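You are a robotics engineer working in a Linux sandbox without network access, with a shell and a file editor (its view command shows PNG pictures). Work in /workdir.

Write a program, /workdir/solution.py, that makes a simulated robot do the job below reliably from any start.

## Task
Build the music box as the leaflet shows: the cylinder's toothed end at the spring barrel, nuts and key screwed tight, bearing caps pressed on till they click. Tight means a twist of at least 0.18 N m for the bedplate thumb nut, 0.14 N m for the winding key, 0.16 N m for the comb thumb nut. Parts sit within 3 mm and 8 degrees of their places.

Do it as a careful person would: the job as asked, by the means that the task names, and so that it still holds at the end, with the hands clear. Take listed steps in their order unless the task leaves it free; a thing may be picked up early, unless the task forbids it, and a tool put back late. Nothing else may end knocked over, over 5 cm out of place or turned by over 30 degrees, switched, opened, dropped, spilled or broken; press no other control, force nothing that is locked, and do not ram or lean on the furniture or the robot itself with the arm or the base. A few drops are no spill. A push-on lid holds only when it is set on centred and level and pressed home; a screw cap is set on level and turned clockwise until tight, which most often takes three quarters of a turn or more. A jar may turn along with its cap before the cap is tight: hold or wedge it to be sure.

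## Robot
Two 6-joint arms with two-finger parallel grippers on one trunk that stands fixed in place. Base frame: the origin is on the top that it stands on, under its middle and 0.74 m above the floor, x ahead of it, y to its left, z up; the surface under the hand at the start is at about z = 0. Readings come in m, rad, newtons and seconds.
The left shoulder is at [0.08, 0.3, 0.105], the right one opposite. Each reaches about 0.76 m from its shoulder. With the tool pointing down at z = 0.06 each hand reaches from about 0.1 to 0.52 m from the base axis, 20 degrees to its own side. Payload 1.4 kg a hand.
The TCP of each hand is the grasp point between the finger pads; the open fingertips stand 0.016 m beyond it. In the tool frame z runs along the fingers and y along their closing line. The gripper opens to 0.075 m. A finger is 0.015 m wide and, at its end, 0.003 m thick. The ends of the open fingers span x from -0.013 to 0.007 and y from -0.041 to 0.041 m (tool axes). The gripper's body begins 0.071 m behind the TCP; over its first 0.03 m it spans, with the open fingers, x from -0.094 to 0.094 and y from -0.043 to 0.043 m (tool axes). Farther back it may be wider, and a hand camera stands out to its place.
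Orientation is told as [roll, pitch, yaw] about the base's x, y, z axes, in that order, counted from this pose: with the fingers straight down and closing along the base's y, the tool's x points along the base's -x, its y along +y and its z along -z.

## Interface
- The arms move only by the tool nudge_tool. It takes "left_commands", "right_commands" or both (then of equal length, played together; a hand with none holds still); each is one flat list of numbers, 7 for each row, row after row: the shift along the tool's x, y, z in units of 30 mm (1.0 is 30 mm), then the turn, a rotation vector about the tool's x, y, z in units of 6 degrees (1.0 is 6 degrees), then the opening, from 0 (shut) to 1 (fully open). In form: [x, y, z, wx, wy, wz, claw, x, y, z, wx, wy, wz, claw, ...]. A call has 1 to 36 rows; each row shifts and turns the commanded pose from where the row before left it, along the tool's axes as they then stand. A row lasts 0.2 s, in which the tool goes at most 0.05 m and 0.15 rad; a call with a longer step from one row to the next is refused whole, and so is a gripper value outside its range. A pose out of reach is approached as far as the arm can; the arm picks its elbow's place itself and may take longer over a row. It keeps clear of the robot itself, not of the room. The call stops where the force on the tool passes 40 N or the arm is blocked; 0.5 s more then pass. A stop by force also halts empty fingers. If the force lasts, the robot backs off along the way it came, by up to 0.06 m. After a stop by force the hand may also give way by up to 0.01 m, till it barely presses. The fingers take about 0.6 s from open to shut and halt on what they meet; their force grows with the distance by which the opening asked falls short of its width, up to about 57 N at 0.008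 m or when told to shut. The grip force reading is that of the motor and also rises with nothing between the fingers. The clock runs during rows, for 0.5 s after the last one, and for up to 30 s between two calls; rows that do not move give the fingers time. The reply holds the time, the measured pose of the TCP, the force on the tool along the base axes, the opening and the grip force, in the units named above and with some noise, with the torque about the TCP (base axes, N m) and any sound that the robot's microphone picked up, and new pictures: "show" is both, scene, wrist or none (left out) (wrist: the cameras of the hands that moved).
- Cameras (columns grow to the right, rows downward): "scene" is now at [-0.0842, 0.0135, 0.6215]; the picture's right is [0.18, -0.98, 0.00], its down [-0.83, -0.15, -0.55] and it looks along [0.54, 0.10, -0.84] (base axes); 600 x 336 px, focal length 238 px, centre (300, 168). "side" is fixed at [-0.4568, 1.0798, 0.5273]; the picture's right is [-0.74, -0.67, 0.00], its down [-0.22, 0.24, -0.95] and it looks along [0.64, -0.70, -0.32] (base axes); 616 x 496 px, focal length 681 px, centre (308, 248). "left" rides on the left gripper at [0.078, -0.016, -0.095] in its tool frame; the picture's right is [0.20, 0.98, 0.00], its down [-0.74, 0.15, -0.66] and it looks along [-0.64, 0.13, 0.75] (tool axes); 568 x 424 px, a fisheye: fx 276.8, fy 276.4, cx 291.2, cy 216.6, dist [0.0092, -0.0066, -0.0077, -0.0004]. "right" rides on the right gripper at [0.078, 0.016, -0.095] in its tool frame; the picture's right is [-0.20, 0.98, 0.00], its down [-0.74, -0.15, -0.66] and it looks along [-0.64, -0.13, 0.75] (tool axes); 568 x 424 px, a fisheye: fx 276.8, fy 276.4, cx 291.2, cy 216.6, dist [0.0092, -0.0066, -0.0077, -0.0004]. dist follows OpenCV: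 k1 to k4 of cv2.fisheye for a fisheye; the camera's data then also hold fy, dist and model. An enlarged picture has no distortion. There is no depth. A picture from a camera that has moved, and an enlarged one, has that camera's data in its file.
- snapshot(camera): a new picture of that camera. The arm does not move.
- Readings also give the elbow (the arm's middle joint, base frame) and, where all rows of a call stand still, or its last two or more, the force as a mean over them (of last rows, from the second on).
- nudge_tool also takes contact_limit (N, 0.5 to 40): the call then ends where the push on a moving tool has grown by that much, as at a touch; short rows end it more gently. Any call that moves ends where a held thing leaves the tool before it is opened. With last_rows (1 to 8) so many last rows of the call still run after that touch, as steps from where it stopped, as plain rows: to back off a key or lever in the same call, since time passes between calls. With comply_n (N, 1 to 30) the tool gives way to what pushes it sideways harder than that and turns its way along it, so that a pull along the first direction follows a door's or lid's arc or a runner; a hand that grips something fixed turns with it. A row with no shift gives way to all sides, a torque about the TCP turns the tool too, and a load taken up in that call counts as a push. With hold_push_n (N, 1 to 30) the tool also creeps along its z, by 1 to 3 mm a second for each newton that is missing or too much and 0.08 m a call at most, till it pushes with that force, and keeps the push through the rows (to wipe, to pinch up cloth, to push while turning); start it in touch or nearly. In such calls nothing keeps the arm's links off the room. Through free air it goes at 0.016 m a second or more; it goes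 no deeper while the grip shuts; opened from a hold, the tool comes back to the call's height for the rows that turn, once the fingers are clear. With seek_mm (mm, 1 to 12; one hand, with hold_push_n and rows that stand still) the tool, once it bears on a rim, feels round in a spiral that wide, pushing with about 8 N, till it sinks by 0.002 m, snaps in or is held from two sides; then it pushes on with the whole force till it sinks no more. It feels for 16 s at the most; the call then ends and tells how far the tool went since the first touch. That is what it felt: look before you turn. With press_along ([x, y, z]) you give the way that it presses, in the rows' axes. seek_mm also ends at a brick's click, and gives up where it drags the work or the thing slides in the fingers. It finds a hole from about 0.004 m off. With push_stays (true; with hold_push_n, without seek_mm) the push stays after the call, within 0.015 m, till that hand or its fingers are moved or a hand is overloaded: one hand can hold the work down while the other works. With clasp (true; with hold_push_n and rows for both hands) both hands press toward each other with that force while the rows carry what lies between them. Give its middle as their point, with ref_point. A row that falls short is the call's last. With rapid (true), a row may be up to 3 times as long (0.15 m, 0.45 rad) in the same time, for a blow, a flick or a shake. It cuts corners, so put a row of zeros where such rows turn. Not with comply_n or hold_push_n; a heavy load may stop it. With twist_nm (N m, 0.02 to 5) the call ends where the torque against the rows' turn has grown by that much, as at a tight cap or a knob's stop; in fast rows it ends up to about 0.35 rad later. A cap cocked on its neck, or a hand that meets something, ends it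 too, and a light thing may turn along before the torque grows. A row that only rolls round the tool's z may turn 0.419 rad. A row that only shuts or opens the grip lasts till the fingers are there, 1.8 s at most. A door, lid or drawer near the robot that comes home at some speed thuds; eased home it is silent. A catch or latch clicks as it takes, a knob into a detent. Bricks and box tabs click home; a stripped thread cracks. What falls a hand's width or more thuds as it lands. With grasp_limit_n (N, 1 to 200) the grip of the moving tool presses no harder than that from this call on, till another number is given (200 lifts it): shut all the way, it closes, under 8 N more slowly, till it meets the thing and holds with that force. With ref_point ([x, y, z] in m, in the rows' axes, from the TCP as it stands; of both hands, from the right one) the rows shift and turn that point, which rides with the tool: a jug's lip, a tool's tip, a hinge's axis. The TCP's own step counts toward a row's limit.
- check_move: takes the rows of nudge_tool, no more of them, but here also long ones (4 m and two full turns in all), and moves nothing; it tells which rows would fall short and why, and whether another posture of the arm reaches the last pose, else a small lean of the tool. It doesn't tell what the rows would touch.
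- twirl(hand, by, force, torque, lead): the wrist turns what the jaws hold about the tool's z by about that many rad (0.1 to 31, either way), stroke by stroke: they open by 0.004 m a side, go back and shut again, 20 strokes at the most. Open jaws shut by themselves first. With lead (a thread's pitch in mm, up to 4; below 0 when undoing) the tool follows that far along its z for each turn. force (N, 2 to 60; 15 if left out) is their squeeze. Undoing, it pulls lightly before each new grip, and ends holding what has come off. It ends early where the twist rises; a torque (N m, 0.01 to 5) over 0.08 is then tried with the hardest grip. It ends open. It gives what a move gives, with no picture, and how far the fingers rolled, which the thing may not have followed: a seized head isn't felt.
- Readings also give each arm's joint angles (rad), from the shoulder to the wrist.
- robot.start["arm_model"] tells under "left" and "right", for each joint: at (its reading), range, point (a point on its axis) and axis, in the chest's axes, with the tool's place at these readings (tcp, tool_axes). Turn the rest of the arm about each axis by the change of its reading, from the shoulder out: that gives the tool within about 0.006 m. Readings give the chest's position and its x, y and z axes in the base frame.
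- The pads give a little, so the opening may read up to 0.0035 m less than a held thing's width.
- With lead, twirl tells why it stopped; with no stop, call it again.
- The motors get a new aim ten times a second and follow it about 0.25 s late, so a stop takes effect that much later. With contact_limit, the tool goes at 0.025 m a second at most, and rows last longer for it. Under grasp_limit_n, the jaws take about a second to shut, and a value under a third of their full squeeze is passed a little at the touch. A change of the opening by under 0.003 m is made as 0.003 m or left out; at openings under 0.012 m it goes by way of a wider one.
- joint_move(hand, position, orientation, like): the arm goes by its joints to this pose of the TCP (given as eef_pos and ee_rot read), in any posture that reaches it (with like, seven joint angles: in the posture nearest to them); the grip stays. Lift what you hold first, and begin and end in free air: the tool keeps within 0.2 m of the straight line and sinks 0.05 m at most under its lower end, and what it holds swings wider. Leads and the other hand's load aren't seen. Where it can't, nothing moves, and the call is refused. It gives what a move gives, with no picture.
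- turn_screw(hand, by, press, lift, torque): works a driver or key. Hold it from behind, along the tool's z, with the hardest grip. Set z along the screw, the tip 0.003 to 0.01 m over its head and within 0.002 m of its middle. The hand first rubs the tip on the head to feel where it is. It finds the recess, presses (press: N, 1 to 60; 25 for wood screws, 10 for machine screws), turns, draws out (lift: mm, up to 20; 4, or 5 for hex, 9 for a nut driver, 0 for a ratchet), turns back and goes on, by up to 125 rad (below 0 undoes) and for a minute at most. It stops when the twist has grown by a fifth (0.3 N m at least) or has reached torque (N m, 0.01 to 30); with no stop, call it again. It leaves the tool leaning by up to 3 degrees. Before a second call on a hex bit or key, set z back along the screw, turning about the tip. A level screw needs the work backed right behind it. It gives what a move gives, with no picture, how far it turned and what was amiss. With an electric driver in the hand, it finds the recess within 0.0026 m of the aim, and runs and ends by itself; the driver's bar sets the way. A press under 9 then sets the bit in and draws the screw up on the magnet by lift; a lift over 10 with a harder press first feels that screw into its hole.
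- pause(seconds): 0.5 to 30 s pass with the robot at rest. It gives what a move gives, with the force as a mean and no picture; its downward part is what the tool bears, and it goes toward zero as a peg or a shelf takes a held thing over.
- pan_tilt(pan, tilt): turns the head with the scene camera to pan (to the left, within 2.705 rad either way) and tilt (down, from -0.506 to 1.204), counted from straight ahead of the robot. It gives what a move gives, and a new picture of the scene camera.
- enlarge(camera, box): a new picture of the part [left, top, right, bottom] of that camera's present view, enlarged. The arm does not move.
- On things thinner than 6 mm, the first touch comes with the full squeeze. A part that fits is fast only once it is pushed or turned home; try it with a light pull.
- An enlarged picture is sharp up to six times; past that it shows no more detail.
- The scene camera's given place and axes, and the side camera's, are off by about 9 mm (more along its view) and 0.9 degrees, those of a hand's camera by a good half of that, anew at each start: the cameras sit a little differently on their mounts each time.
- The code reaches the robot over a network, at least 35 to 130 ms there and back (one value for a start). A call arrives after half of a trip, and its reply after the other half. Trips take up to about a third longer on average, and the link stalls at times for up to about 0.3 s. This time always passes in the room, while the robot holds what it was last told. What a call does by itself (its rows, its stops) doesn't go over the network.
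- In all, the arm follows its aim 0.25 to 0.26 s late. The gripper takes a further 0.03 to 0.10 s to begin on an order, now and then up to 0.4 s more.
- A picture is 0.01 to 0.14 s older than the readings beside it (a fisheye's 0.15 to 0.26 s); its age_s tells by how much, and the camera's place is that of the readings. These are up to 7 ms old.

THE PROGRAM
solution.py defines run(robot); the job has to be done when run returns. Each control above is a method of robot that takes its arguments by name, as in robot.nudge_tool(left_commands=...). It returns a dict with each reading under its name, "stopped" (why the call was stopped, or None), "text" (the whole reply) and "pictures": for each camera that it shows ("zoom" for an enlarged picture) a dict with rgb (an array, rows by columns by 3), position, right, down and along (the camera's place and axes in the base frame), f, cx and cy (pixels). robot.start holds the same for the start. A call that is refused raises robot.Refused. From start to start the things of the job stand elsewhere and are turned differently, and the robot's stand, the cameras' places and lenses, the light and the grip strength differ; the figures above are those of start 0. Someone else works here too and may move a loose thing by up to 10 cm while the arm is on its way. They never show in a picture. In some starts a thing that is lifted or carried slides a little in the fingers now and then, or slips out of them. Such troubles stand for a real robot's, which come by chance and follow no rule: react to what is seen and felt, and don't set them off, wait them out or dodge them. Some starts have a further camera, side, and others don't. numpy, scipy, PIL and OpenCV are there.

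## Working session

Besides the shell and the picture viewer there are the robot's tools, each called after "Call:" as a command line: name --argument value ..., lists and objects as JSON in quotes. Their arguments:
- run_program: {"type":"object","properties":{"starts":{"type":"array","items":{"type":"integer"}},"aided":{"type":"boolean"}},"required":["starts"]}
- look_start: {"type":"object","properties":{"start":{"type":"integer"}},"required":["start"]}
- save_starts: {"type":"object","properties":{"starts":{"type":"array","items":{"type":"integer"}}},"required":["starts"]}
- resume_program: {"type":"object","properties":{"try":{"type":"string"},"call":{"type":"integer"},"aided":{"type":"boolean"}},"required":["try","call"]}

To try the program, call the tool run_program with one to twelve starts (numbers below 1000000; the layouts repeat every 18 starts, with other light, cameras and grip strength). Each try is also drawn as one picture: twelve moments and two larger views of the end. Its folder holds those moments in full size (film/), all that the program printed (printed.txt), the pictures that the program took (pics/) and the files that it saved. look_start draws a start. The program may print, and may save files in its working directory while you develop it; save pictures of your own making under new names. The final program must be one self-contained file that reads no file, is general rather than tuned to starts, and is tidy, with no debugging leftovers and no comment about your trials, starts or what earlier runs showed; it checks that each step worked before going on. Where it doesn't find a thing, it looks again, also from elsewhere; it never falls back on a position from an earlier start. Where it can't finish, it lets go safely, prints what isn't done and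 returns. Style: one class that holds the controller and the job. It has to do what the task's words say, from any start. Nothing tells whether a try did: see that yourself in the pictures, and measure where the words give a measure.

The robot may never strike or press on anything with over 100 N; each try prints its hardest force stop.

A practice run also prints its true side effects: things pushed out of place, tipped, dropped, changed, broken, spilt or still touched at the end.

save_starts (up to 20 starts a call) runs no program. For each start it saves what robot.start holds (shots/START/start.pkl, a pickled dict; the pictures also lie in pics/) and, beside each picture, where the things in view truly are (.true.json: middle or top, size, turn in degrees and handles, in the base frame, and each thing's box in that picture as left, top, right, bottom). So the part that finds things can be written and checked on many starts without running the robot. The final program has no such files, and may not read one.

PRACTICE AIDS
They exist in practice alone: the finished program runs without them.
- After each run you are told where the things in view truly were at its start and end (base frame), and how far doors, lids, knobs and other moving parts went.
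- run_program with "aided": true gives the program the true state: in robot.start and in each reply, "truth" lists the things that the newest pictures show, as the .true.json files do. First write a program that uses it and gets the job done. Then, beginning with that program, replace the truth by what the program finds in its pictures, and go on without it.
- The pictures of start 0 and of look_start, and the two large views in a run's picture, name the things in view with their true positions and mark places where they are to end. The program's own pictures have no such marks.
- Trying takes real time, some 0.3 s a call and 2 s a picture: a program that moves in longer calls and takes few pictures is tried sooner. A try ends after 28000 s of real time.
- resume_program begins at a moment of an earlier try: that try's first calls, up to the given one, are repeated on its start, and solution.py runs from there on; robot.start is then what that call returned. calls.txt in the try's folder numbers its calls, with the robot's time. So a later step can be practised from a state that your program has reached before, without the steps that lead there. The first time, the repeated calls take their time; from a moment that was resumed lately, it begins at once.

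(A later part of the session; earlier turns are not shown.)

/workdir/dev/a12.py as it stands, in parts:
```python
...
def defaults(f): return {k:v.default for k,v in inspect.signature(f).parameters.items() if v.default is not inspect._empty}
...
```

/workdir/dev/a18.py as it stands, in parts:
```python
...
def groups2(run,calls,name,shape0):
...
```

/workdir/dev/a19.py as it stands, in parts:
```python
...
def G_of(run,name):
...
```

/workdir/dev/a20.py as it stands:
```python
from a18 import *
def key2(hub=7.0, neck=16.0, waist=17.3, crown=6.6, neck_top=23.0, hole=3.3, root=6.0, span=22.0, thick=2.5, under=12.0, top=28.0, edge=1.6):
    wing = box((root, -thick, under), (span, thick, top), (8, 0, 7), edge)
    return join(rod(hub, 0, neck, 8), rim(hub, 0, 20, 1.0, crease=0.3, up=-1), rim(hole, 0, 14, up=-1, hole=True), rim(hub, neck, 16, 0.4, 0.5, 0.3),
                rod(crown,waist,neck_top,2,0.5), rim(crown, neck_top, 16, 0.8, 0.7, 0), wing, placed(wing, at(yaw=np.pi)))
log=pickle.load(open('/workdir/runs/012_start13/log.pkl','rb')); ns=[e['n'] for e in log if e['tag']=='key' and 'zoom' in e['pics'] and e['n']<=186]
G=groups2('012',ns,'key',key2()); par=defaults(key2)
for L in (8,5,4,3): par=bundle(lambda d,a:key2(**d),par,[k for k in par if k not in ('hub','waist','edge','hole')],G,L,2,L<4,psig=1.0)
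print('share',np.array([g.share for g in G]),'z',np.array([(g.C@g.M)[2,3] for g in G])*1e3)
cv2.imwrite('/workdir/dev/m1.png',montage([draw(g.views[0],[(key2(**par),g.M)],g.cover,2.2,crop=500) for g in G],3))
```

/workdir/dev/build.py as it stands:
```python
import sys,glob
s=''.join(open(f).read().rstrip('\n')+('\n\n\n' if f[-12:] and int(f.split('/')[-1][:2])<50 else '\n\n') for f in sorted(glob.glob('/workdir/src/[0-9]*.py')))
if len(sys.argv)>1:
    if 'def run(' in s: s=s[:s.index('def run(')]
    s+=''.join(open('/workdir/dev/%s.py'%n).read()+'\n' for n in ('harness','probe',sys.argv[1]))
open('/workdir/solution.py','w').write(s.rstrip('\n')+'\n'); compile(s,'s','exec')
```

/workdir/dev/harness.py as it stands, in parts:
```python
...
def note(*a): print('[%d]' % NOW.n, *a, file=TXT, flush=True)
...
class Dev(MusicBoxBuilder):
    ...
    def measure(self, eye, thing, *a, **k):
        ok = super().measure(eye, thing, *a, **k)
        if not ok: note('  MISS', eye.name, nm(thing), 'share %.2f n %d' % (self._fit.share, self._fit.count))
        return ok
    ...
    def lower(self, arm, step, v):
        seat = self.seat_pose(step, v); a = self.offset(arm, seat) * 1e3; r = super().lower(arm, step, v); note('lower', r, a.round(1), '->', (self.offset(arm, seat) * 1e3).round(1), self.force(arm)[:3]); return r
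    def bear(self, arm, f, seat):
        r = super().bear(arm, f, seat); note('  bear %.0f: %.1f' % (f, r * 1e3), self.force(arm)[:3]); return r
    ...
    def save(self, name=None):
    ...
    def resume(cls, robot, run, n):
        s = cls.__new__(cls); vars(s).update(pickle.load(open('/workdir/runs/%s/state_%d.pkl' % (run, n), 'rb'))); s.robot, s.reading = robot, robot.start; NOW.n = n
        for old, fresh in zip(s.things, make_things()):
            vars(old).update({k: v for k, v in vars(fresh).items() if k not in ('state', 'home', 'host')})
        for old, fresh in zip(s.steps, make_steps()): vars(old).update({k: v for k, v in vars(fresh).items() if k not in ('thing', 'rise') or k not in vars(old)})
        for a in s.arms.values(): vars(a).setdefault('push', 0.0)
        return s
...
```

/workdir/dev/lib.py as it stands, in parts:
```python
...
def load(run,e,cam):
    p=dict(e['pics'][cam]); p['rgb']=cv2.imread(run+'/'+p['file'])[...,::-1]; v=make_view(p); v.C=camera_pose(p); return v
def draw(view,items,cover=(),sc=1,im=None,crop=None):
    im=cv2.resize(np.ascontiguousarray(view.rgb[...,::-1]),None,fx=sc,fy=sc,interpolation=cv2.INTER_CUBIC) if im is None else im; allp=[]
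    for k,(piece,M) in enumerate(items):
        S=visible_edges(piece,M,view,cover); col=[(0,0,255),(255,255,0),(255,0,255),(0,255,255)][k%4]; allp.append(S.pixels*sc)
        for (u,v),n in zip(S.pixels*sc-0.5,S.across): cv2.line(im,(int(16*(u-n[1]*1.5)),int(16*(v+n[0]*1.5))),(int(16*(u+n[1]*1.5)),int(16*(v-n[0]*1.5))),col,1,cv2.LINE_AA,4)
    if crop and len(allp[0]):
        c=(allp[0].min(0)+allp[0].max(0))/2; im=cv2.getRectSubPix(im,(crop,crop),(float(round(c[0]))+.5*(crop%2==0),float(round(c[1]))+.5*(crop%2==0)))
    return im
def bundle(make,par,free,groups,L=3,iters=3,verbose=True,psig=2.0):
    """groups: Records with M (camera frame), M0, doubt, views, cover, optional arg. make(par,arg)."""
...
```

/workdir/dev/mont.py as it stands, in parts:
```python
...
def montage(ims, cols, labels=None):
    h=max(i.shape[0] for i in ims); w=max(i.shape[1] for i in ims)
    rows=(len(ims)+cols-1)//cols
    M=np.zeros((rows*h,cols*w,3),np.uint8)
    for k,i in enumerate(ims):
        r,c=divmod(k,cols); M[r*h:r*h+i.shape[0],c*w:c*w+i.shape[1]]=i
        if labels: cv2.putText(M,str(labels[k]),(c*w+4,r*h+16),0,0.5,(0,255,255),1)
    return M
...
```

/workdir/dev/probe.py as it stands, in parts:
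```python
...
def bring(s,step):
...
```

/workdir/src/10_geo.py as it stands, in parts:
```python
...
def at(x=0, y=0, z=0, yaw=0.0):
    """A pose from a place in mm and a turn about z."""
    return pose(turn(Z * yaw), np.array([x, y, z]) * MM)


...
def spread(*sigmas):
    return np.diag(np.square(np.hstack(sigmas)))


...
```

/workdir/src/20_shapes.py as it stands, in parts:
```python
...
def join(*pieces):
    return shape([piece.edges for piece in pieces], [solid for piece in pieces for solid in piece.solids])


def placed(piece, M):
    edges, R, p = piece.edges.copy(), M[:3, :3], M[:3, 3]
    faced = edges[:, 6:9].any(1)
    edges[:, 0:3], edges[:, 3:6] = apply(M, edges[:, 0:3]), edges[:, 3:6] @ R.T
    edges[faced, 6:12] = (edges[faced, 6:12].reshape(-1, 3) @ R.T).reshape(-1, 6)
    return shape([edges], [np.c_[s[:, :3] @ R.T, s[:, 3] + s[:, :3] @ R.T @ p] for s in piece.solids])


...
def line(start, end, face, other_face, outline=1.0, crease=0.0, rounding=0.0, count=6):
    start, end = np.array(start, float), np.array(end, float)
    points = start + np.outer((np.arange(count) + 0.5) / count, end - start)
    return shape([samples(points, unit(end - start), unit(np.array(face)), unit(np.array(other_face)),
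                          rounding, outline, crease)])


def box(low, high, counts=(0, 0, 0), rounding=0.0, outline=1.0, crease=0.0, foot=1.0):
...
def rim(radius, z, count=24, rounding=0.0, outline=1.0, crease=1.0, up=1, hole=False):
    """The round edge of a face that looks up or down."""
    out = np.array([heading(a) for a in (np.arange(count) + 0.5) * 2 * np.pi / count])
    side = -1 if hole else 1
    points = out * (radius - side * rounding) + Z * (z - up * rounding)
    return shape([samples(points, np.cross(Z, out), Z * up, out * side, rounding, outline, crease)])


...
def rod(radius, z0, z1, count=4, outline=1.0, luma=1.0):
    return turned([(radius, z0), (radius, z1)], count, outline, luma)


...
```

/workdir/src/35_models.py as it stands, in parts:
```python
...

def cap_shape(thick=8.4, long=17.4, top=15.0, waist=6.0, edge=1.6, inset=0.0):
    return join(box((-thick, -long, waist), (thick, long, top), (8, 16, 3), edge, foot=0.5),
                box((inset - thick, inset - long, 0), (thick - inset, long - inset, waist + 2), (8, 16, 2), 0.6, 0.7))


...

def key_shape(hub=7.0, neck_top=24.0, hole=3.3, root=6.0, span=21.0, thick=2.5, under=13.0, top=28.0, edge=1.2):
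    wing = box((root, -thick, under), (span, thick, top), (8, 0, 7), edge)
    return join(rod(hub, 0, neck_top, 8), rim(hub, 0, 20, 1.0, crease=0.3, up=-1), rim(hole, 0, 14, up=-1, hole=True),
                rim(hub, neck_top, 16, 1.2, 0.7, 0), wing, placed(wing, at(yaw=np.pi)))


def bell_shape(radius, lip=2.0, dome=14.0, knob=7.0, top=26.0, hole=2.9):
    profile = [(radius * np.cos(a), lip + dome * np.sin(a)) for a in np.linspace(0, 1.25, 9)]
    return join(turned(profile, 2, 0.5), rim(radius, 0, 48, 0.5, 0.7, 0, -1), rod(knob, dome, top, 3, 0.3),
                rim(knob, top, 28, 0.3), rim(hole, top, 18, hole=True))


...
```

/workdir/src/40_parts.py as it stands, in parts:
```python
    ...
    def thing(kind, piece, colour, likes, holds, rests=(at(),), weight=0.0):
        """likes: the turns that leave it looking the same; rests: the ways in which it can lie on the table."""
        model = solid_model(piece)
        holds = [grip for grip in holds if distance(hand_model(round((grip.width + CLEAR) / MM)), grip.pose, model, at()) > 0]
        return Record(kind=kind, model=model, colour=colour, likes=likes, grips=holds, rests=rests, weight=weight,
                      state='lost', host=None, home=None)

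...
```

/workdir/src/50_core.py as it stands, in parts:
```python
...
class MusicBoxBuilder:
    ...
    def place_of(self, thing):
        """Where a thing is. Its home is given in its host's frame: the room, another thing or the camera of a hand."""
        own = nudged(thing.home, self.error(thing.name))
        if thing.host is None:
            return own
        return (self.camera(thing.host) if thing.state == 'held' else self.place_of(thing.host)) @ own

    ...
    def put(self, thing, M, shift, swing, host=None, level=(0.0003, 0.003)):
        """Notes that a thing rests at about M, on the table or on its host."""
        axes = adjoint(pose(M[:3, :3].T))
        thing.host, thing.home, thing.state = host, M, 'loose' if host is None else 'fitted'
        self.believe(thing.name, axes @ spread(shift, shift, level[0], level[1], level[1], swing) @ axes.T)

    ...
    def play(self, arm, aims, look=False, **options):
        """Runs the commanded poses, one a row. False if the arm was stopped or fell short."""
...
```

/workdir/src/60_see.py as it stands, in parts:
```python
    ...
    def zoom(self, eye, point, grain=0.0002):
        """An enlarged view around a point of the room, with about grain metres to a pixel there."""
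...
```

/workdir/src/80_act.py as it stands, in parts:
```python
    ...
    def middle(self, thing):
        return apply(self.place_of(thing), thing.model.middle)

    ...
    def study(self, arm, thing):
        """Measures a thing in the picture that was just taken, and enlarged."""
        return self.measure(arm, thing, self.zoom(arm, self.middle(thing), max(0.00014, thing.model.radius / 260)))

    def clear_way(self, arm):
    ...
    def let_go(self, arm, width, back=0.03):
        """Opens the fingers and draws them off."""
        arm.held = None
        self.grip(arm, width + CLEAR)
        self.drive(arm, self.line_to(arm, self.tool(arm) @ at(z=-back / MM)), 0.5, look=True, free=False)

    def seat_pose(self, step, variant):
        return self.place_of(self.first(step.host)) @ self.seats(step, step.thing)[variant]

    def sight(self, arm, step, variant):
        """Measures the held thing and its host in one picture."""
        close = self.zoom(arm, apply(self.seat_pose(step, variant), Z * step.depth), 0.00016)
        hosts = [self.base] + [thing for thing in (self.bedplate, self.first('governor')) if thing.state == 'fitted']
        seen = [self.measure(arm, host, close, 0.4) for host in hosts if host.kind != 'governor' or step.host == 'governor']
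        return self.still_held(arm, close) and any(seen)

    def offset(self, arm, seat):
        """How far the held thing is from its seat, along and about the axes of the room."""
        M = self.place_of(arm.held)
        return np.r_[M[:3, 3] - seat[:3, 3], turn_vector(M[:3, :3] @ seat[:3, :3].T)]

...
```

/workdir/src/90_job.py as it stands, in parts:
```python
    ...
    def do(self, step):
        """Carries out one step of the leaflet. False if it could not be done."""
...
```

View /workdir/dev/m1.png

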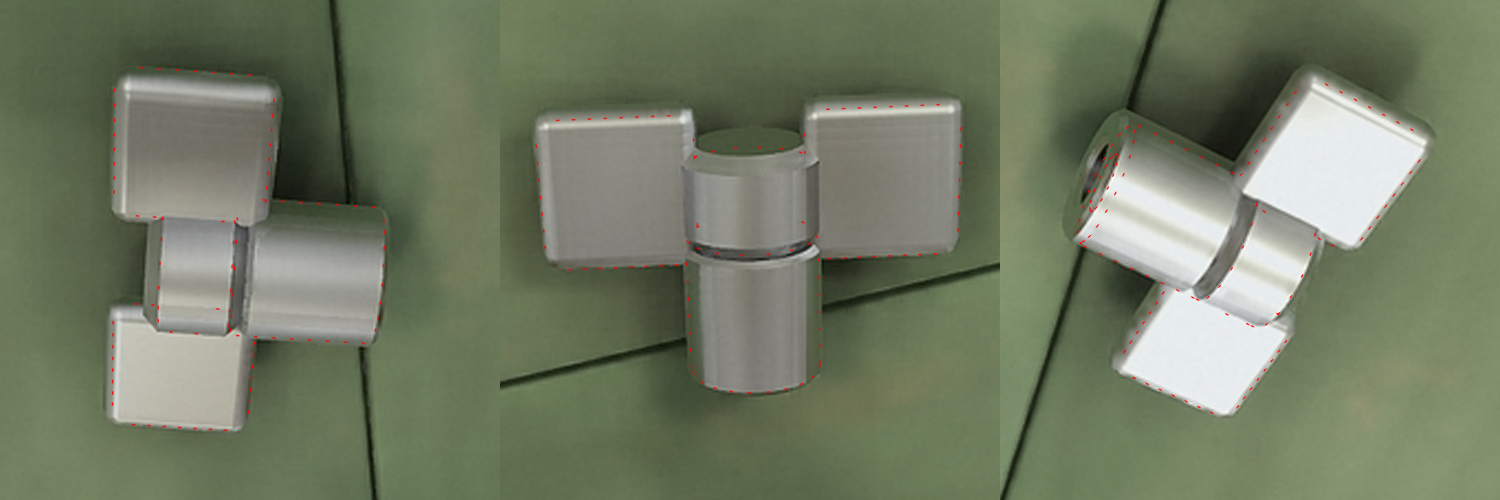

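```bash
cd /workdir && python3 - <<'E'
s=open('src/35_models.py').read()
a=s.index('def key_shape'); b=s.index('def bell_shape')
s=s[:a]+'''def key_shape(hub=7.0, neck=15.0, neck_top=24.0, hole=3.3, root=5.5, span=21.0, thick=2.5, under=12.0, top=28.0, edge=1.3,
              bevel=1.2):
    corners = [(root + edge, under + edge), (span - edge, under + edge), (span - edge, top - edge), (root + edge, top - edge)]
    borders = [line((x0, side * thick, z0), (x1, side * thick, z1), side * Y, (z1 - z0, side * 30, x0 - x1), 0, 0.7)
               for side in (1, -1) for (x0, z0), (x1, z1) in zip(corners, corners[1:])]
    wing = join(box((root, -thick, under), (span, thick, top), (8, 0, 7), edge, 0.6), *borders)
    return join(rod(hub, 0, neck_top - bevel, 8), rim(hub, 0, 20, 1.0, crease=0.3, up=-1), rim(hole, 0, 14, up=-1, hole=True),
                rim(hub, neck, 16, 0, 0, 0.5), rim(hub, neck_top - bevel, 16, 0, 0.5, 0.5),
                rim(hub - bevel, neck_top, 16, 0, 0.5, 0.5), wing, placed(wing, at(yaw=np.pi)))


'''+s[b:]
s=s.replace("def cap_shape(thick=8.4, long=17.4, top=15.0, waist=6.0, edge=1.6, inset=0.0)","def cap_shape(thick=8.5, long=17.5, top=15.0, waist=5.5, edge=2.0, inset=-0.1)")
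open('src/35_models.py','w').write(s)
s=open('dev/a20.py').read()
s=s[:s.index('def key2')]+'key2=key_shape\n'+s[s.index('log=pickle'):].replace("('hub','waist','edge','hole')","('hub','span','top','hole')")
open('dev/a20.py','w').write(s)
E
cd dev; python3 a20.py
```

```text
mad 0.31 neck=15.92(0.16) neck_top=24.72(0.15) root=5.76(0.34) thick=1.58(0.16) under=12.93(0.13) edge=0.01(0.09) bevel=1.54(0.16)
share [0.67 0.7  0.64] z [-5.31  1.22 -7.91]
```

```bash
cd /workdir && python3 - <<'E'
s=open('src/80_act.py').read()
s=s.replace('''        return self.measure(arm, thing, self.zoom(arm, self.middle(thing), max(0.00014, thing.model.radius / 260)))
''','''        close = self.zoom(arm, self.middle(thing), max(0.00014, thing.model.radius / 260))
        if self.measure(arm, thing, close):
            return True
        self.put(thing, self.place_of(thing), 0.007, 0.1, level=(0.003, 0.01))
        return self.measure(arm, thing, close, 0.6)
''')
open('src/80_act.py','w').write(s)
E
cat > dev/x_e.py <<'E'
def run(robot):
    s = Dev.resume(robot,'019_start13',217)
    try:
        arm=s.arms['left']; arm.trim*=0; s.let_go(arm,0.026)
        for k in (3,4):
            ok=s.do(s.steps[k]); s.save('step %d %s'%(k,ok))
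            if not ok: break
    finally: s.save()
E
python3 dev/build.py x_e
```

```text
(no output)
```

Call:
resume_program --try "019_start13" --call 217 --aided true

```text
start 13: the program ran to its end; ended at 459 s after 114 calls; force stops 0; side effects: mb bearing2 is still touched; picture: runs/021_start13/film.png
truly, at the start (base frame, m): bedplate middle [0.47, 0.385, 0.026], turned -90.0 degrees; spring barrel middle [0.325, 0.488, 0.012], turned -151.0 degrees; pinned cylinder middle [0.495, -0.203, 0.018], turned -83.0 degrees; steel comb middle [0.388, -0.162, 0.006], turned -110.0 degrees; governor middle [0.208, -0.264, 0.024], turned 76.0 degrees; governor fan middle [0.156, 0.028, 0.007], turned -105.0 degrees; large bell middle [0.313, -0.282, 0.013], turned -112.0 degrees; middle bell middle [0.593, -0.409, 0.013], turned -107.0 degrees; small bell middle [0.228, 0.009, 0.013], turned 158.0 degrees; bedplate thumb nut middle [0.358, 0.271, 0.009], turned 93.0 degrees; bedplate thumb nut middle [0.291, 0.421, 0.009], turned -2.0 degrees; winding key middle [0.269, 0.277, 0.007], turned -102.0 degrees; bearing cap middle [0.216, 0.346, 0.008], turned -38.0 degrees; bearing cap middle [0.171, 0.442, 0.008], turned -92.0 degrees; comb thumb nut middle [0.411, -0.312, 0.009], turned 144.0 degrees; comb thumb nut middle [0.409, -0.422, 0.009], turned 104.0 degrees
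truly, at the end (base frame, m): bedplate middle [0.375, 0.08, 0.055], turned -90.0 degrees; spring barrel middle [0.325, 0.488, 0.012], turned -151.0 degrees; pinned cylinder middle [0.389, 0.08, 0.058], turned -90.0 degrees; steel comb middle [0.388, -0.162, 0.006], turned -110.0 degrees; governor middle [0.208, -0.264, 0.024], turned 76.0 degrees; governor fan middle [0.156, 0.028, 0.007], turned -105.0 degrees; large bell middle [0.313, -0.282, 0.013], turned -112.0 degrees; middle bell middle [0.593, -0.409, 0.013], turned -107.0 degrees; small bell middle [0.228, 0.009, 0.013], turned 158.0 degrees; bedplate thumb nut middle [0.358, 0.271, 0.009], turned 93.0 degrees; bedplate thumb nut middle [0.338, 0.18, 0.043], turned -83.0 degrees; winding key middle [0.269, 0.277, 0.007], turned -102.0 degrees; bearing cap middle [0.216, 0.346, 0.008], turned -38.0 degrees; bearing cap middle [0.39, 0.144, 0.093], turned -90.0 degrees; comb thumb nut middle [0.411, -0.312, 0.009], turned 144.0 degrees; comb thumb nut middle [0.409, -0.422, 0.009], turned 104.0 degrees
```

```bash
cd /workdir && cat runs/021*/trace.txt
```

```text
[219] plan cylinder#2 0.0s right lean 18 -> [0.39 0.08 0.06];
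[222]   see r cylinder#2 0.71 n207 s2.0 [-2.  -6.1 -1.  -7.3  0.8  7.9]
[224]   see r cylinder#2 0.74 n207 s0.6 [-0.  -0.6  0.  -1.8 -0.1 -0.1]
[226]   settle 2 calls 0.3 [ 0.5 -0.  -0.9]
[230]   settle 3 calls 0.4 [ 0.5  0.3 -0.2]
[233]   see r cylinder#2 0.75 n171 s1.4 [  0.1   1.7  -0.5   3.2   0.4 -10. ]
[233] took True 0.029 [ 0.4 -0.1 -5.2]
[235]   see r base#0 0.88 n251 s2.6 [ 2.  -0.5  3.1  5.  -3.2 -0.6]
[235]   see r bedplate#1 0.89 n168 s1.1 [-0.  -0.1  0.3  0.7  4.   1.1]
[235]   see r cylinder#2 0.71 n139 s0.6 [ 0.1  0.   0.1  0.6 -0.  -2. ]
[240]   settle 5 calls 3.8 [-0.9 -0.8 -4.5]
[242]   see r base#0 0.88 n250 s0.6 [ 0.3  0.2  0.5  1.7 -1.4  0.7]
[242]   see r bedplate#1 0.91 n141 s0.6 [-0.1  0.  -0.   0.9  0.7 -1.3]
[242]   see r cylinder#2 0.72 n117 s0.5 [ 0.   0.   0.   2.3 -0.  -0.4]
[246]   settle 4 calls 1.0 [-0.1  0.5 -1.3]
[248]   see r base#0 0.90 n241 s0.8 [ 0.   0.   0.5  1.5 -0.7  0.8]
[248]   see r bedplate#1 0.88 n151 s0.5 [-0.1  0.   0.1  1.   0.6 -0.6]
[248]   see r cylinder#2 0.70 n130 s0.4 [ 0.   0.   0.   1.5 -0.   0.1]
[253]   settle 5 calls 1.7 [-0.4  0.3 -2.1]
[256]   bear 3: 0.7 [3.  6.1 0.2]
[256] lower True [ -0.1   0.6  21.1  -0.3 -14.4   4.2] -> [-1.6  2.   0.7  9.1 -1.6  4.5] [3.  6.1 0.2]
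[257]   bear 0: 1.2 [ 2.6  5.4 -2.5]
[260]   see r base#0 0.90 n361 s1.0 [ 1.  -0.6  0.6 -0.6 -1.3  0.1]
[260]   see r bedplate#1 0.89 n386 s1.4 [ 0.1  0.2  0.2  2.9  2.6 -0.7]
[260]   see r cylinder#2 0.77 n132 s0.8 [ 0.7  0.5 -0.1  0.9  0.  -0.4]
[260] sits True [-0.46  0.64 -0.03] [   1. -259.]
[260] CHECKPOINT step 3 True clock 376.8 real 61
[260] plan cap#12 0.0s left lean 0 -> [0.39 0.14 0.07];
[263]   see l cap#12 1.00 n124 s1.7 [-2.9  2.9 -0.3  7.7 -1.7 -5.7]
[264]   settle 1 calls 0.6 [0.9 1.1 1.9]
[266]   settle 1 calls 0.9 [ 0.2  0.  -1.1]
[269]   see l cap#12 0.93 n73 s0.7 [-0.  -0.7 -0.7  1.1  0.5  3.9]
[269] took True 0.0343 [ 1.   0.6 -2.8]
[271]   see l base#0 0.94 n183 s1.5 [ 1.8 -0.8  0.6 -3.  -5.2  1. ]
[271]   see l bedplate#1 0.91 n161 s0.7 [ 0.   0.  -0.3  0.8  0.4  0.1]
[271]   see l cap#12 0.73 n73 s0.5 [-0.   0.1 -0.3  0.7 -0.4  1. ]
[274]   settle 3 calls 1.0 [ 0.4 -0.4 -0.3]
[276]   see l base#0 0.94 n197 s1.9 [ 0.9 -0.5  1.5 -3.2 -3.   2. ]
[276]   see l bedplate#1 0.90 n168 s0.4 [ 0.  -0.   0.1  0.3  0.9  0.7]
[276]   see l cap#12 0.78 n63 s0.1 [ 0.  -0.  -0.  -0.8  0.5  0.1]
[278]   settle 2 calls 0.7 [ 0.1  0.4 -0.9]
[280]   see l base#0 0.94 n194 s0.6 [ 0.1  0.2 -0.2 -0.5  0.2  0.2]
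[280]   see l bedplate#1 0.92 n163 s0.8 [-0.1  0.1 -0.3  0.3  0.6 -0.6]
[280]   see l cap#12 0.62 n89 s0.5 [ 0.3  0.1 -0.2  0.2  0.1  0.4]
[280]   settle 0 calls 0.6 [ 0.3  0.3 -0.7]
[281] lower False [  0.7   0.1   9.2  -5.  -12.   -1.4] -> [ 0.6  0.1  6.  -0.5 -4.7  0.4] [-3.2  1.5  2.8]
[283]   see l base#0 0.95 n199 s0.6 [ 0.1 -0.1 -0.2 -1.2 -0.6  0.1]
[283]   see l bedplate#1 0.93 n162 s0.7 [-0.1  0.1 -0.3  0.4  0.1 -0.4]
[283]   see l cap#12 0.78 n73 s0.3 [-0.   0.1 -0.2  0.1 -0.3  0.2]
[288]   settle 5 calls 1.7 [ 0.7 -0.6 -0.8]
[290]   see l base#0 0.94 n196 s1.1 [ 0.4 -0.4  0.4 -2.  -1.3  1.8]
[290]   see l bedplate#1 0.94 n165 s0.6 [-0.  -0.1 -0.1  0.3  0.6  0.9]
[290]   see l cap#12 0.74 n63 s0.3 [-0.   0.1 -0.1  0.2 -0.5  0.1]
[295]   settle 5 calls 1.8 [ 0.1 -0.5 -1.6]
[297]   see l base#0 0.94 n195 s0.6 [ 0.1 -0.   0.1 -1.5 -0.8  0.2]
[297]   see l bedplate#1 0.91 n165 s0.4 [-0.1  0.  -0.2  0.   0.4 -0.4]
[297]   see l cap#12 0.75 n62 s0.3 [-0.   0.1 -0.1  0.3 -0.7  0.3]
[302]   settle 5 calls 1.3 [ 1.  -0.1  1.2]
[303] lower False [  0.9   0.   11.1   7.6  11.6 -20.9] -> [  0.2   0.    6.4  11.1  23.4 -23. ] [-3.7  2.6  2. ]
[305]   see l base#0 0.93 n202 s0.8 [ 0.5 -0.6  0.5 -2.3 -1.6 -0.3]
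[305]   see l bedplate#1 0.89 n163 s0.4 [-0.   0.  -0.2  0.6  0.2 -0.4]
[305]   see l cap#12 0.79 n73 s0.3 [-0.   0.1 -0.  -1.6  0.2  0.8]
[308]   settle 3 calls 0.9 [ 0.7 -0.1  0.6]
[310]   see l base#0 0.94 n199 s1.3 [ 1.1  0.2  0.1 -0.2 -2.3  2.5]
[310]   see l bedplate#1 0.92 n164 s0.6 [ 0.1  0.  -0.2  0.7  0.6  0.5]
[310]   see l cap#12 0.80 n73 s0.1 [-0.   0.  -0.1 -0.7 -0.6  0.4]
[312]   settle 2 calls 0.9 [ 0.1 -0.5  0.7]
[314]   see l base#0 0.93 n197 s1.7 [-0.3 -0.7  0.2 -0.4 -0.1 -2.3]
[314]   see l bedplate#1 0.90 n165 s0.8 [-0.1 -0.1 -0.1  1.  -0.1 -0.3]
[314]   see l cap#12 0.77 n73 s0.1 [-0.   0.  -0.  -0.7 -0.1  0.2]
[314]   settle 0 calls 1.0 [ 0.3 -0.5  0.1]
[315] lower False [ 0.3 -0.5 10.   1.   5.6 14. ] -> [-0.1 -0.7  5.9  3.3 17.6 16.4] [-4.4  2.2  4. ]
[317]   see l base#0 0.94 n201 s0.8 [ 0.7  0.1  0.1  0.2 -1.8  1.3]
[317]   see l bedplate#1 0.92 n162 s0.6 [ 0.  -0.  -0.2  0.8  0.3  0.3]
[317]   see l cap#12 0.78 n73 s0.3 [-0.   0.  -0.  -1.   0.3  0.8]
[322]   settle 5 calls 1.3 [ 0.6 -0.6  0.1]
[324]   see l base#0 0.92 n197 s0.7 [-0.2 -0.2 -0.4 -0.   0.9  0.2]
[324]   see l bedplate#1 0.92 n162 s0.6 [-0.   0.  -0.2  0.6  0.4 -0. ]
[324]   see l cap#12 0.76 n73 s0.2 [ 0.   0.   0.  -0.7 -0.5  0.3]
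[329]   settle 5 calls 1.3 [0.9 0.3 1.5]
[330] lower False [ 0.8  0.4 11.3  5.9 10.2 -9.5] -> [  0.5   0.6   6.7  11.4  22.5 -11.6] [-5.1  1.   1.3]
[331] CHECKPOINT step 4 False clock 458.8 real 167
```

```bash
cd /workdir/dev && S=600 C=3 python3 show.py 021 259 260 280 && cp m1.png m2.png && S=600 C=3 python3 show.py 021 269 279 280 -r && python3 -c "
import cv2,numpy as np
a,b=cv2.imread('m2.png'),cv2.imread('m1.png'); cv2.imwrite('m1.png',np.vstack([a,b]))"; ls ../runs/006_start10 | head -80 | tr '\n' ' '
```

```text
calls.txt film film.png log.pkl p0000_left.png p0000_right.png p0000_scene.png p0000_side.png p0002_zoom.png p0004_zoom.png p0006_zoom.png p0008_zoom.png p0010_zoom.png p0012_zoom.png p0014_zoom.png p0016_zoom.png p0018_zoom.png p0020_zoom.png p0022_zoom.png p0024_zoom.png p0026_zoom.png p0028_zoom.png p0030_zoom.png p0032_zoom.png p0034_zoom.png p0036_zoom.png p0038_zoom.png p0040_zoom.png p0042_zoom.png p0044_zoom.png p0046_zoom.png p0048_zoom.png p0050_zoom.png p0052_zoom.png p0054_zoom.png p0056_zoom.png p0058_zoom.png p0060_zoom.png p0062_zoom.png p0064_zoom.png p0066_zoom.png p0068_zoom.png p0070_zoom.png pics printed.txt solution.py 
```

View /workdir/dev/m1.png

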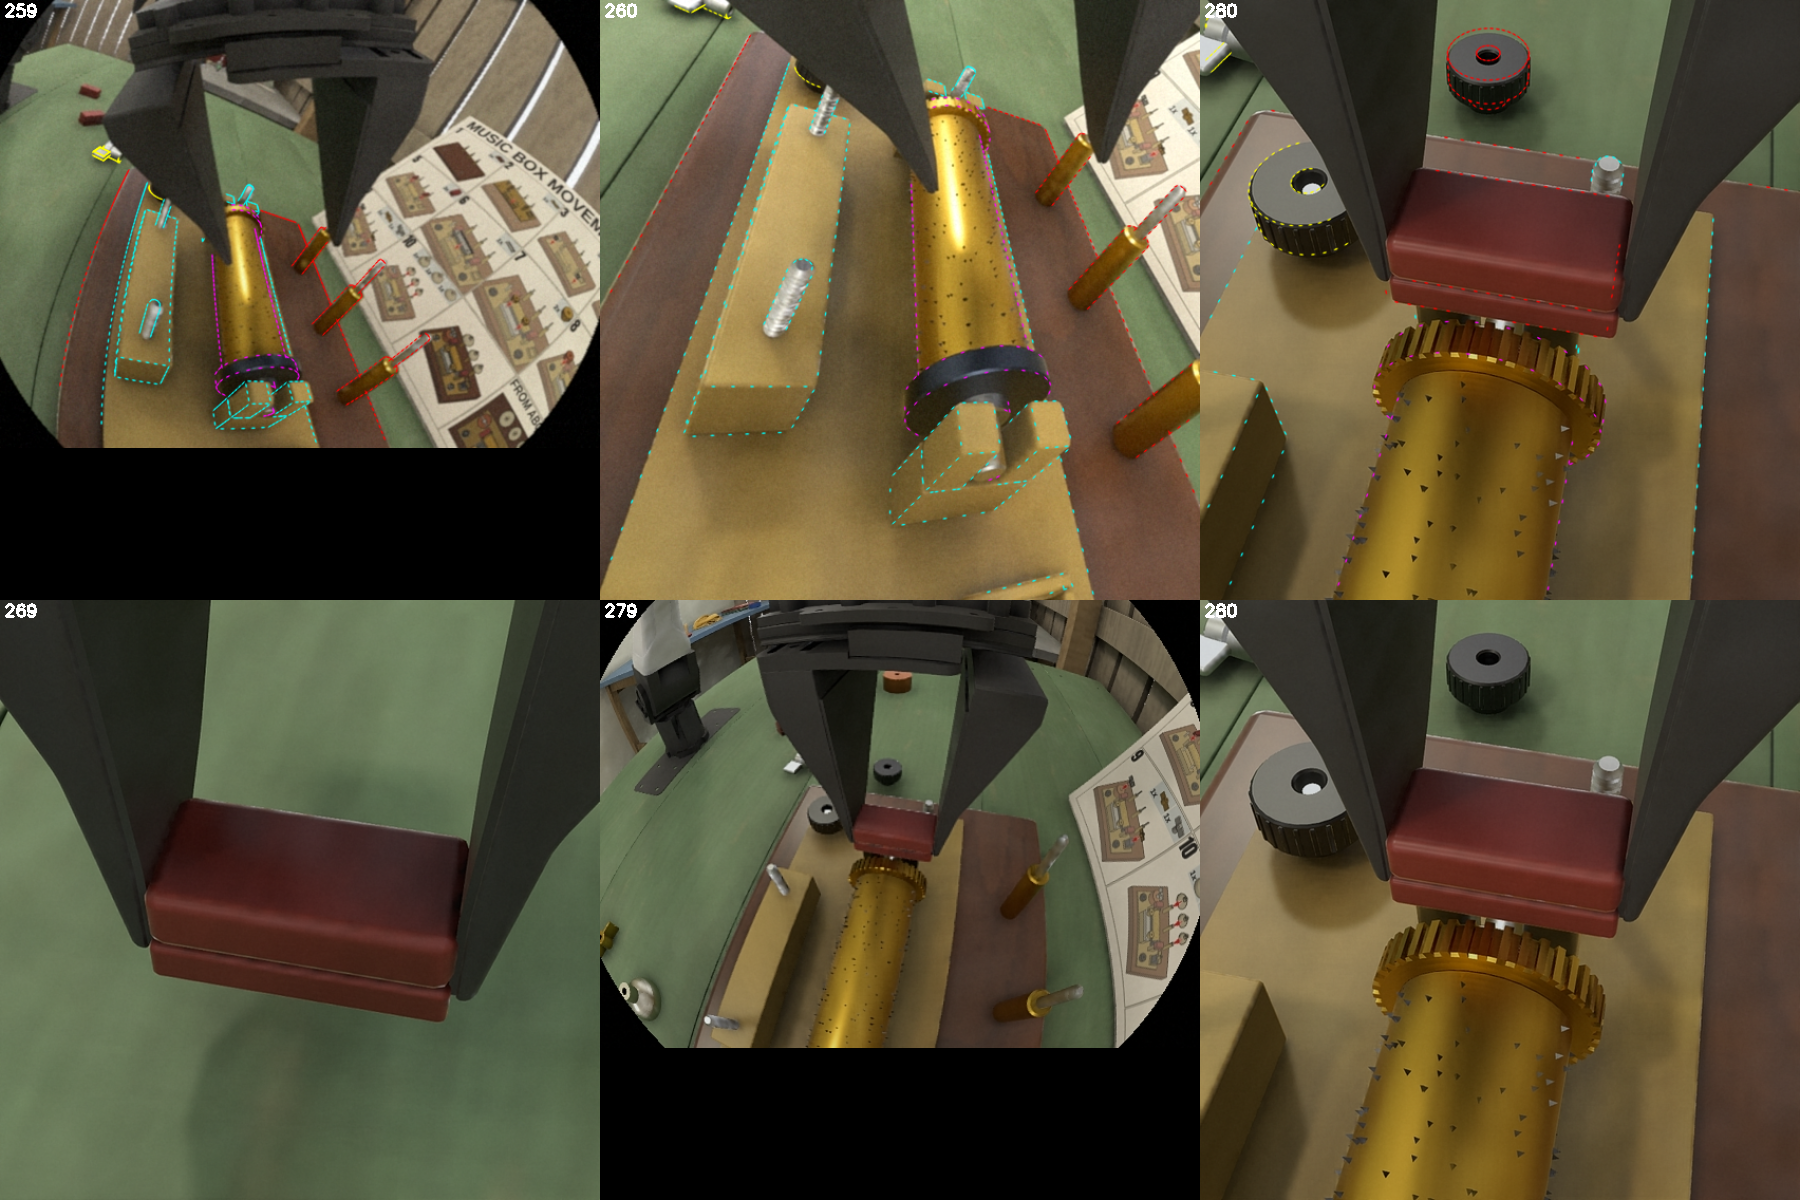

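```bash
cd /workdir && cat > dev/x_e.py <<'E'
def run(robot):
    s = Dev.resume(robot,'021_start13',260)
    try:
        step=s.steps[4]; arm,v=bring(s,step); seat=s.seat_pose(step,v)
        s.lower(arm,step,v)
        for f in (3,6,10,15,20,25,30):
            s.bear(arm,f,seat); note(s.offset(arm,seat)*1e3,[t for t in NOW.truth if 'cap' in t['name'] and t['centre'][2]>0.03])
            if 'click' in s.reading['text']: break
        s.play(arm,[],look=True); s.sight(arm,step,v); note(s.offset(arm,s.seat_pose(step,v))*1e3)
    finally: s.save()
E
python3 dev/build.py x_e
```

```text
(no output)
```

Call:
resume_program --try "021_start13" --call 260 --aided true

```text
start 13: the program ran to its end; ended at 419 s after 29 calls; force stops 0; side effects: mb bearing2 is still touched; picture: runs/022_start13/film.png
truly, at the start (base frame, m): bedplate middle [0.47, 0.385, 0.026], turned -90.0 degrees; spring barrel middle [0.325, 0.488, 0.012], turned -151.0 degrees; pinned cylinder middle [0.495, -0.203, 0.018], turned -83.0 degrees; steel comb middle [0.388, -0.162, 0.006], turned -110.0 degrees; governor middle [0.208, -0.264, 0.024], turned 76.0 degrees; governor fan middle [0.156, 0.028, 0.007], turned -105.0 degrees; large bell middle [0.313, -0.282, 0.013], turned -112.0 degrees; middle bell middle [0.593, -0.409, 0.013], turned -107.0 degrees; small bell middle [0.228, 0.009, 0.013], turned 158.0 degrees; bedplate thumb nut middle [0.358, 0.271, 0.009], turned 93.0 degrees; bedplate thumb nut middle [0.291, 0.421, 0.009], turned -2.0 degrees; winding key middle [0.269, 0.277, 0.007], turned -102.0 degrees; bearing cap middle [0.216, 0.346, 0.008], turned -38.0 degrees; bearing cap middle [0.171, 0.442, 0.008], turned -92.0 degrees;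 comb thumb nut middle [0.411, -0.312, 0.009], turned 144.0 degrees; comb thumb nut middle [0.409, -0.422, 0.009], turned 104.0 degrees
truly, at the end (base frame, m): bedplate middle [0.375, 0.08, 0.055], turned -90.0 degrees; spring barrel middle [0.325, 0.488, 0.012], turned -151.0 degrees; pinned cylinder middle [0.389, 0.08, 0.058], turned -90.0 degrees; steel comb middle [0.388, -0.162, 0.006], turned -110.0 degrees; governor middle [0.208, -0.264, 0.024], turned 76.0 degrees; governor fan middle [0.156, 0.028, 0.007], turned -105.0 degrees; large bell middle [0.313, -0.282, 0.013], turned -112.0 degrees; middle bell middle [0.593, -0.409, 0.013], turned -107.0 degrees; small bell middle [0.228, 0.009, 0.013], turned 158.0 degrees; bedplate thumb nut middle [0.358, 0.271, 0.009], turned 93.0 degrees; bedplate thumb nut middle [0.338, 0.18, 0.043], turned -83.0 degrees; winding key middle [0.269, 0.277, 0.007], turned -102.0 degrees; bearing cap middle [0.216, 0.346, 0.008], turned -38.0 degrees; bearing cap middle [0.392, 0.145, 0.083], turned -90.0 degrees; comb thumb nut middle [0.411, -0.312, 0.009], turned 144.0 degrees; comb thumb nut middle [0.409, -0.422, 0.009], turned 104.0 degrees
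```

```bash
cd /workdir && cat runs/022*/trace.txt | tail -32
```

```text
[270]   see l bedplate#1 0.90 n161 s0.7 [-0.   0.1 -0.3  0.6  0.4 -0.4]
[270]   see l cap#12 0.79 n73 s0.6 [ 0.4  0.  -0.1 -0.4  0.   0.2]
[272]   settle 2 calls 0.7 [ 0.5 -0.  -0.9]
[274]   see l base#0 0.94 n198 s1.1 [ 0.6 -0.2  0.6 -2.7 -2.6 -0.4]
[274]   see l bedplate#1 0.94 n172 s0.5 [-0.1  0.1 -0.1  0.1  0.4 -0.9]
[274]   see l cap#12 0.94 n46 s0.5 [ 0.3 -0.1  0.2  0.   0.9 -0.2]
[276]   settle 2 calls 0.9 [-0.  -0.4  0.3]
[278]   see l base#0 0.93 n197 s1.1 [ 0.9 -0.   0.5 -0.5 -1.8  2.3]
[278]   see l bedplate#1 0.93 n163 s0.6 [ 0.1  0.  -0.2  0.5  0.6  0.7]
[278]   see l cap#12 0.79 n73 s0.6 [ 0.3  0.  -0.1 -0.  -0.6  0.2]
[279]   settle 1 calls 0.6 [-0.3  0.1 -0.2]
[279] lined True
[279] CHECKPOINT lined clock 407.2 real 85
[280] lower False [  0.1  -0.1   9.7  -7.1 -14.6 -17. ] -> [  0.4   0.4   6.1   0.7  -9.9 -13.2] [-0.8  2.4  4.4]
[281]   bear 3: 5.4 [-3.3  2.2  6.2]
[281] [  0.21   0.77   5.43   1.52  -7.89 -13.27] [{'name': 'bearing cap', 'centre': [0.389, 0.144, 0.084], 'size': [0.017, 0.035, 0.015], 'yaw': -90.0, 'tilt': 0, 'foot_top_z': [0.077, 0.092]}]
[282]   bear 6: 4.9 [-2.6  2.   8.5]
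[282] [  0.11   1.02   4.94   3.57  -7.85 -12.34] [{'name': 'bearing cap', 'centre': [0.39, 0.144, 0.084], 'size': [0.017, 0.035, 0.015], 'yaw': -90.0, 'tilt': 0, 'foot_top_z': [0.077, 0.092]}]
[283]   bear 10: 3.9 [-3.7  3.  12.9]
[283] [  0.47   1.09   3.85   4.91  -2.72 -11.63] [{'name': 'bearing cap', 'centre': [0.39, 0.144, 0.084], 'size': [0.017, 0.035, 0.015], 'yaw': -90.0, 'tilt': 0, 'foot_top_z': [0.077, 0.092]}]
[284]   bear 15: 3.1 [-0.1  2.1 19.1]
[284] [  1.16   1.22   3.14   6.45  -3.71 -10.29] [{'name': 'bearing cap', 'centre': [0.392, 0.144, 0.084], 'size': [0.017, 0.035, 0.015], 'yaw': -90.0, 'tilt': 0, 'foot_top_z': [0.076, 0.092]}]
[285]   bear 20: 1.2 [-1.7  1.8 22.5]
[285] [ -0.08   1.8    1.15   9.76   2.29 -10.38] [{'name': 'bearing cap', 'centre': [0.392, 0.144, 0.084], 'size': [0.017, 0.035, 0.015], 'yaw': -90.0, 'tilt': 0, 'foot_top_z': [0.076, 0.091]}]
[286]   bear 25: -3.1 [-1.3  1.9 23.7]
[286] [ -0.79   2.23  -3.13  15.61  14.93 -10.44] [{'name': 'bearing cap', 'centre': [0.392, 0.144, 0.084], 'size': [0.017, 0.035, 0.015], 'yaw': -90.0, 'tilt': 1, 'foot_top_z': [0.076, 0.091]}]
[287]   bear 30: -5.3 [ 0.6  1.4 27.7]
[287] [-1.13  2.71 -5.25 19.87 19.09 -8.42] [{'name': 'bearing cap', 'centre': [0.392, 0.145, 0.083], 'size': [0.017, 0.035, 0.015], 'yaw': -90.0, 'tilt': 7, 'foot_top_z': [0.074, 0.091]}]
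[289]   see l base#0 0.49 n193 s4.3 [-4.4  1.9 -2.4  4.6 13.3  1.2]
[289]   see l bedplate#1 0.41 n182 s5.2 [-2.   0.6 -2.4  3.2  6.6 -0.8]
[289]   see l cap#12 0.56 n34 s2.8 [ 0.1 -0.   0.7 -9.5 -5.5  5.9]
[289] [ 3.65  0.98 -1.76  9.34 -2.65 -4.11]
```

```bash
cd /workdir/dev && cat > a21.py <<'E'
from a18 import *
from a19 import G_of
f=cap_shape; par=defaults(f)
log=pickle.load(open('/workdir/runs/012_start13/log.pkl','rb')); ns=[e['n'] for e in log if e['tag']=='left cap' and 'zoom' in e['pics']]
G=groups2('012',ns,'left cap',f())+[g for g in G_of('021','cap')][:4]
for g in G: g.views=g.views[-1:]; g.doubt=spread([.01]*3,[.02]*3)
for L in (5,4,3): par=bundle(lambda d,a:f(**d),par,[k for k in par if k not in ('long',)],G,L,2,L<4,psig=1.0)
print('share',np.array([g.share for g in G]),'moved',np.array([np.linalg.norm(g.M[:3,3])-np.linalg.norm(g.M0[:3,3]) for g in G])*1e3)
cv2.imwrite('/workdir/dev/m1.png',montage([draw(g.views[0],[(f(**par),g.M)],g.cover,2,crop=620) for g in G[1:]],3))
E
python3 a21.py
```

```text
mad 0.09 thick=8.47(0.04) top=14.63(0.17) waist=5.37(0.34) edge=1.78(0.30) inset=-0.18(0.08)
share [0.96 0.96 0.93 0.96 0.91 0.94 0.94] moved [ 1.4  -2.23  0.21 -0.06 -0.93 -0.73 -0.93]
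```

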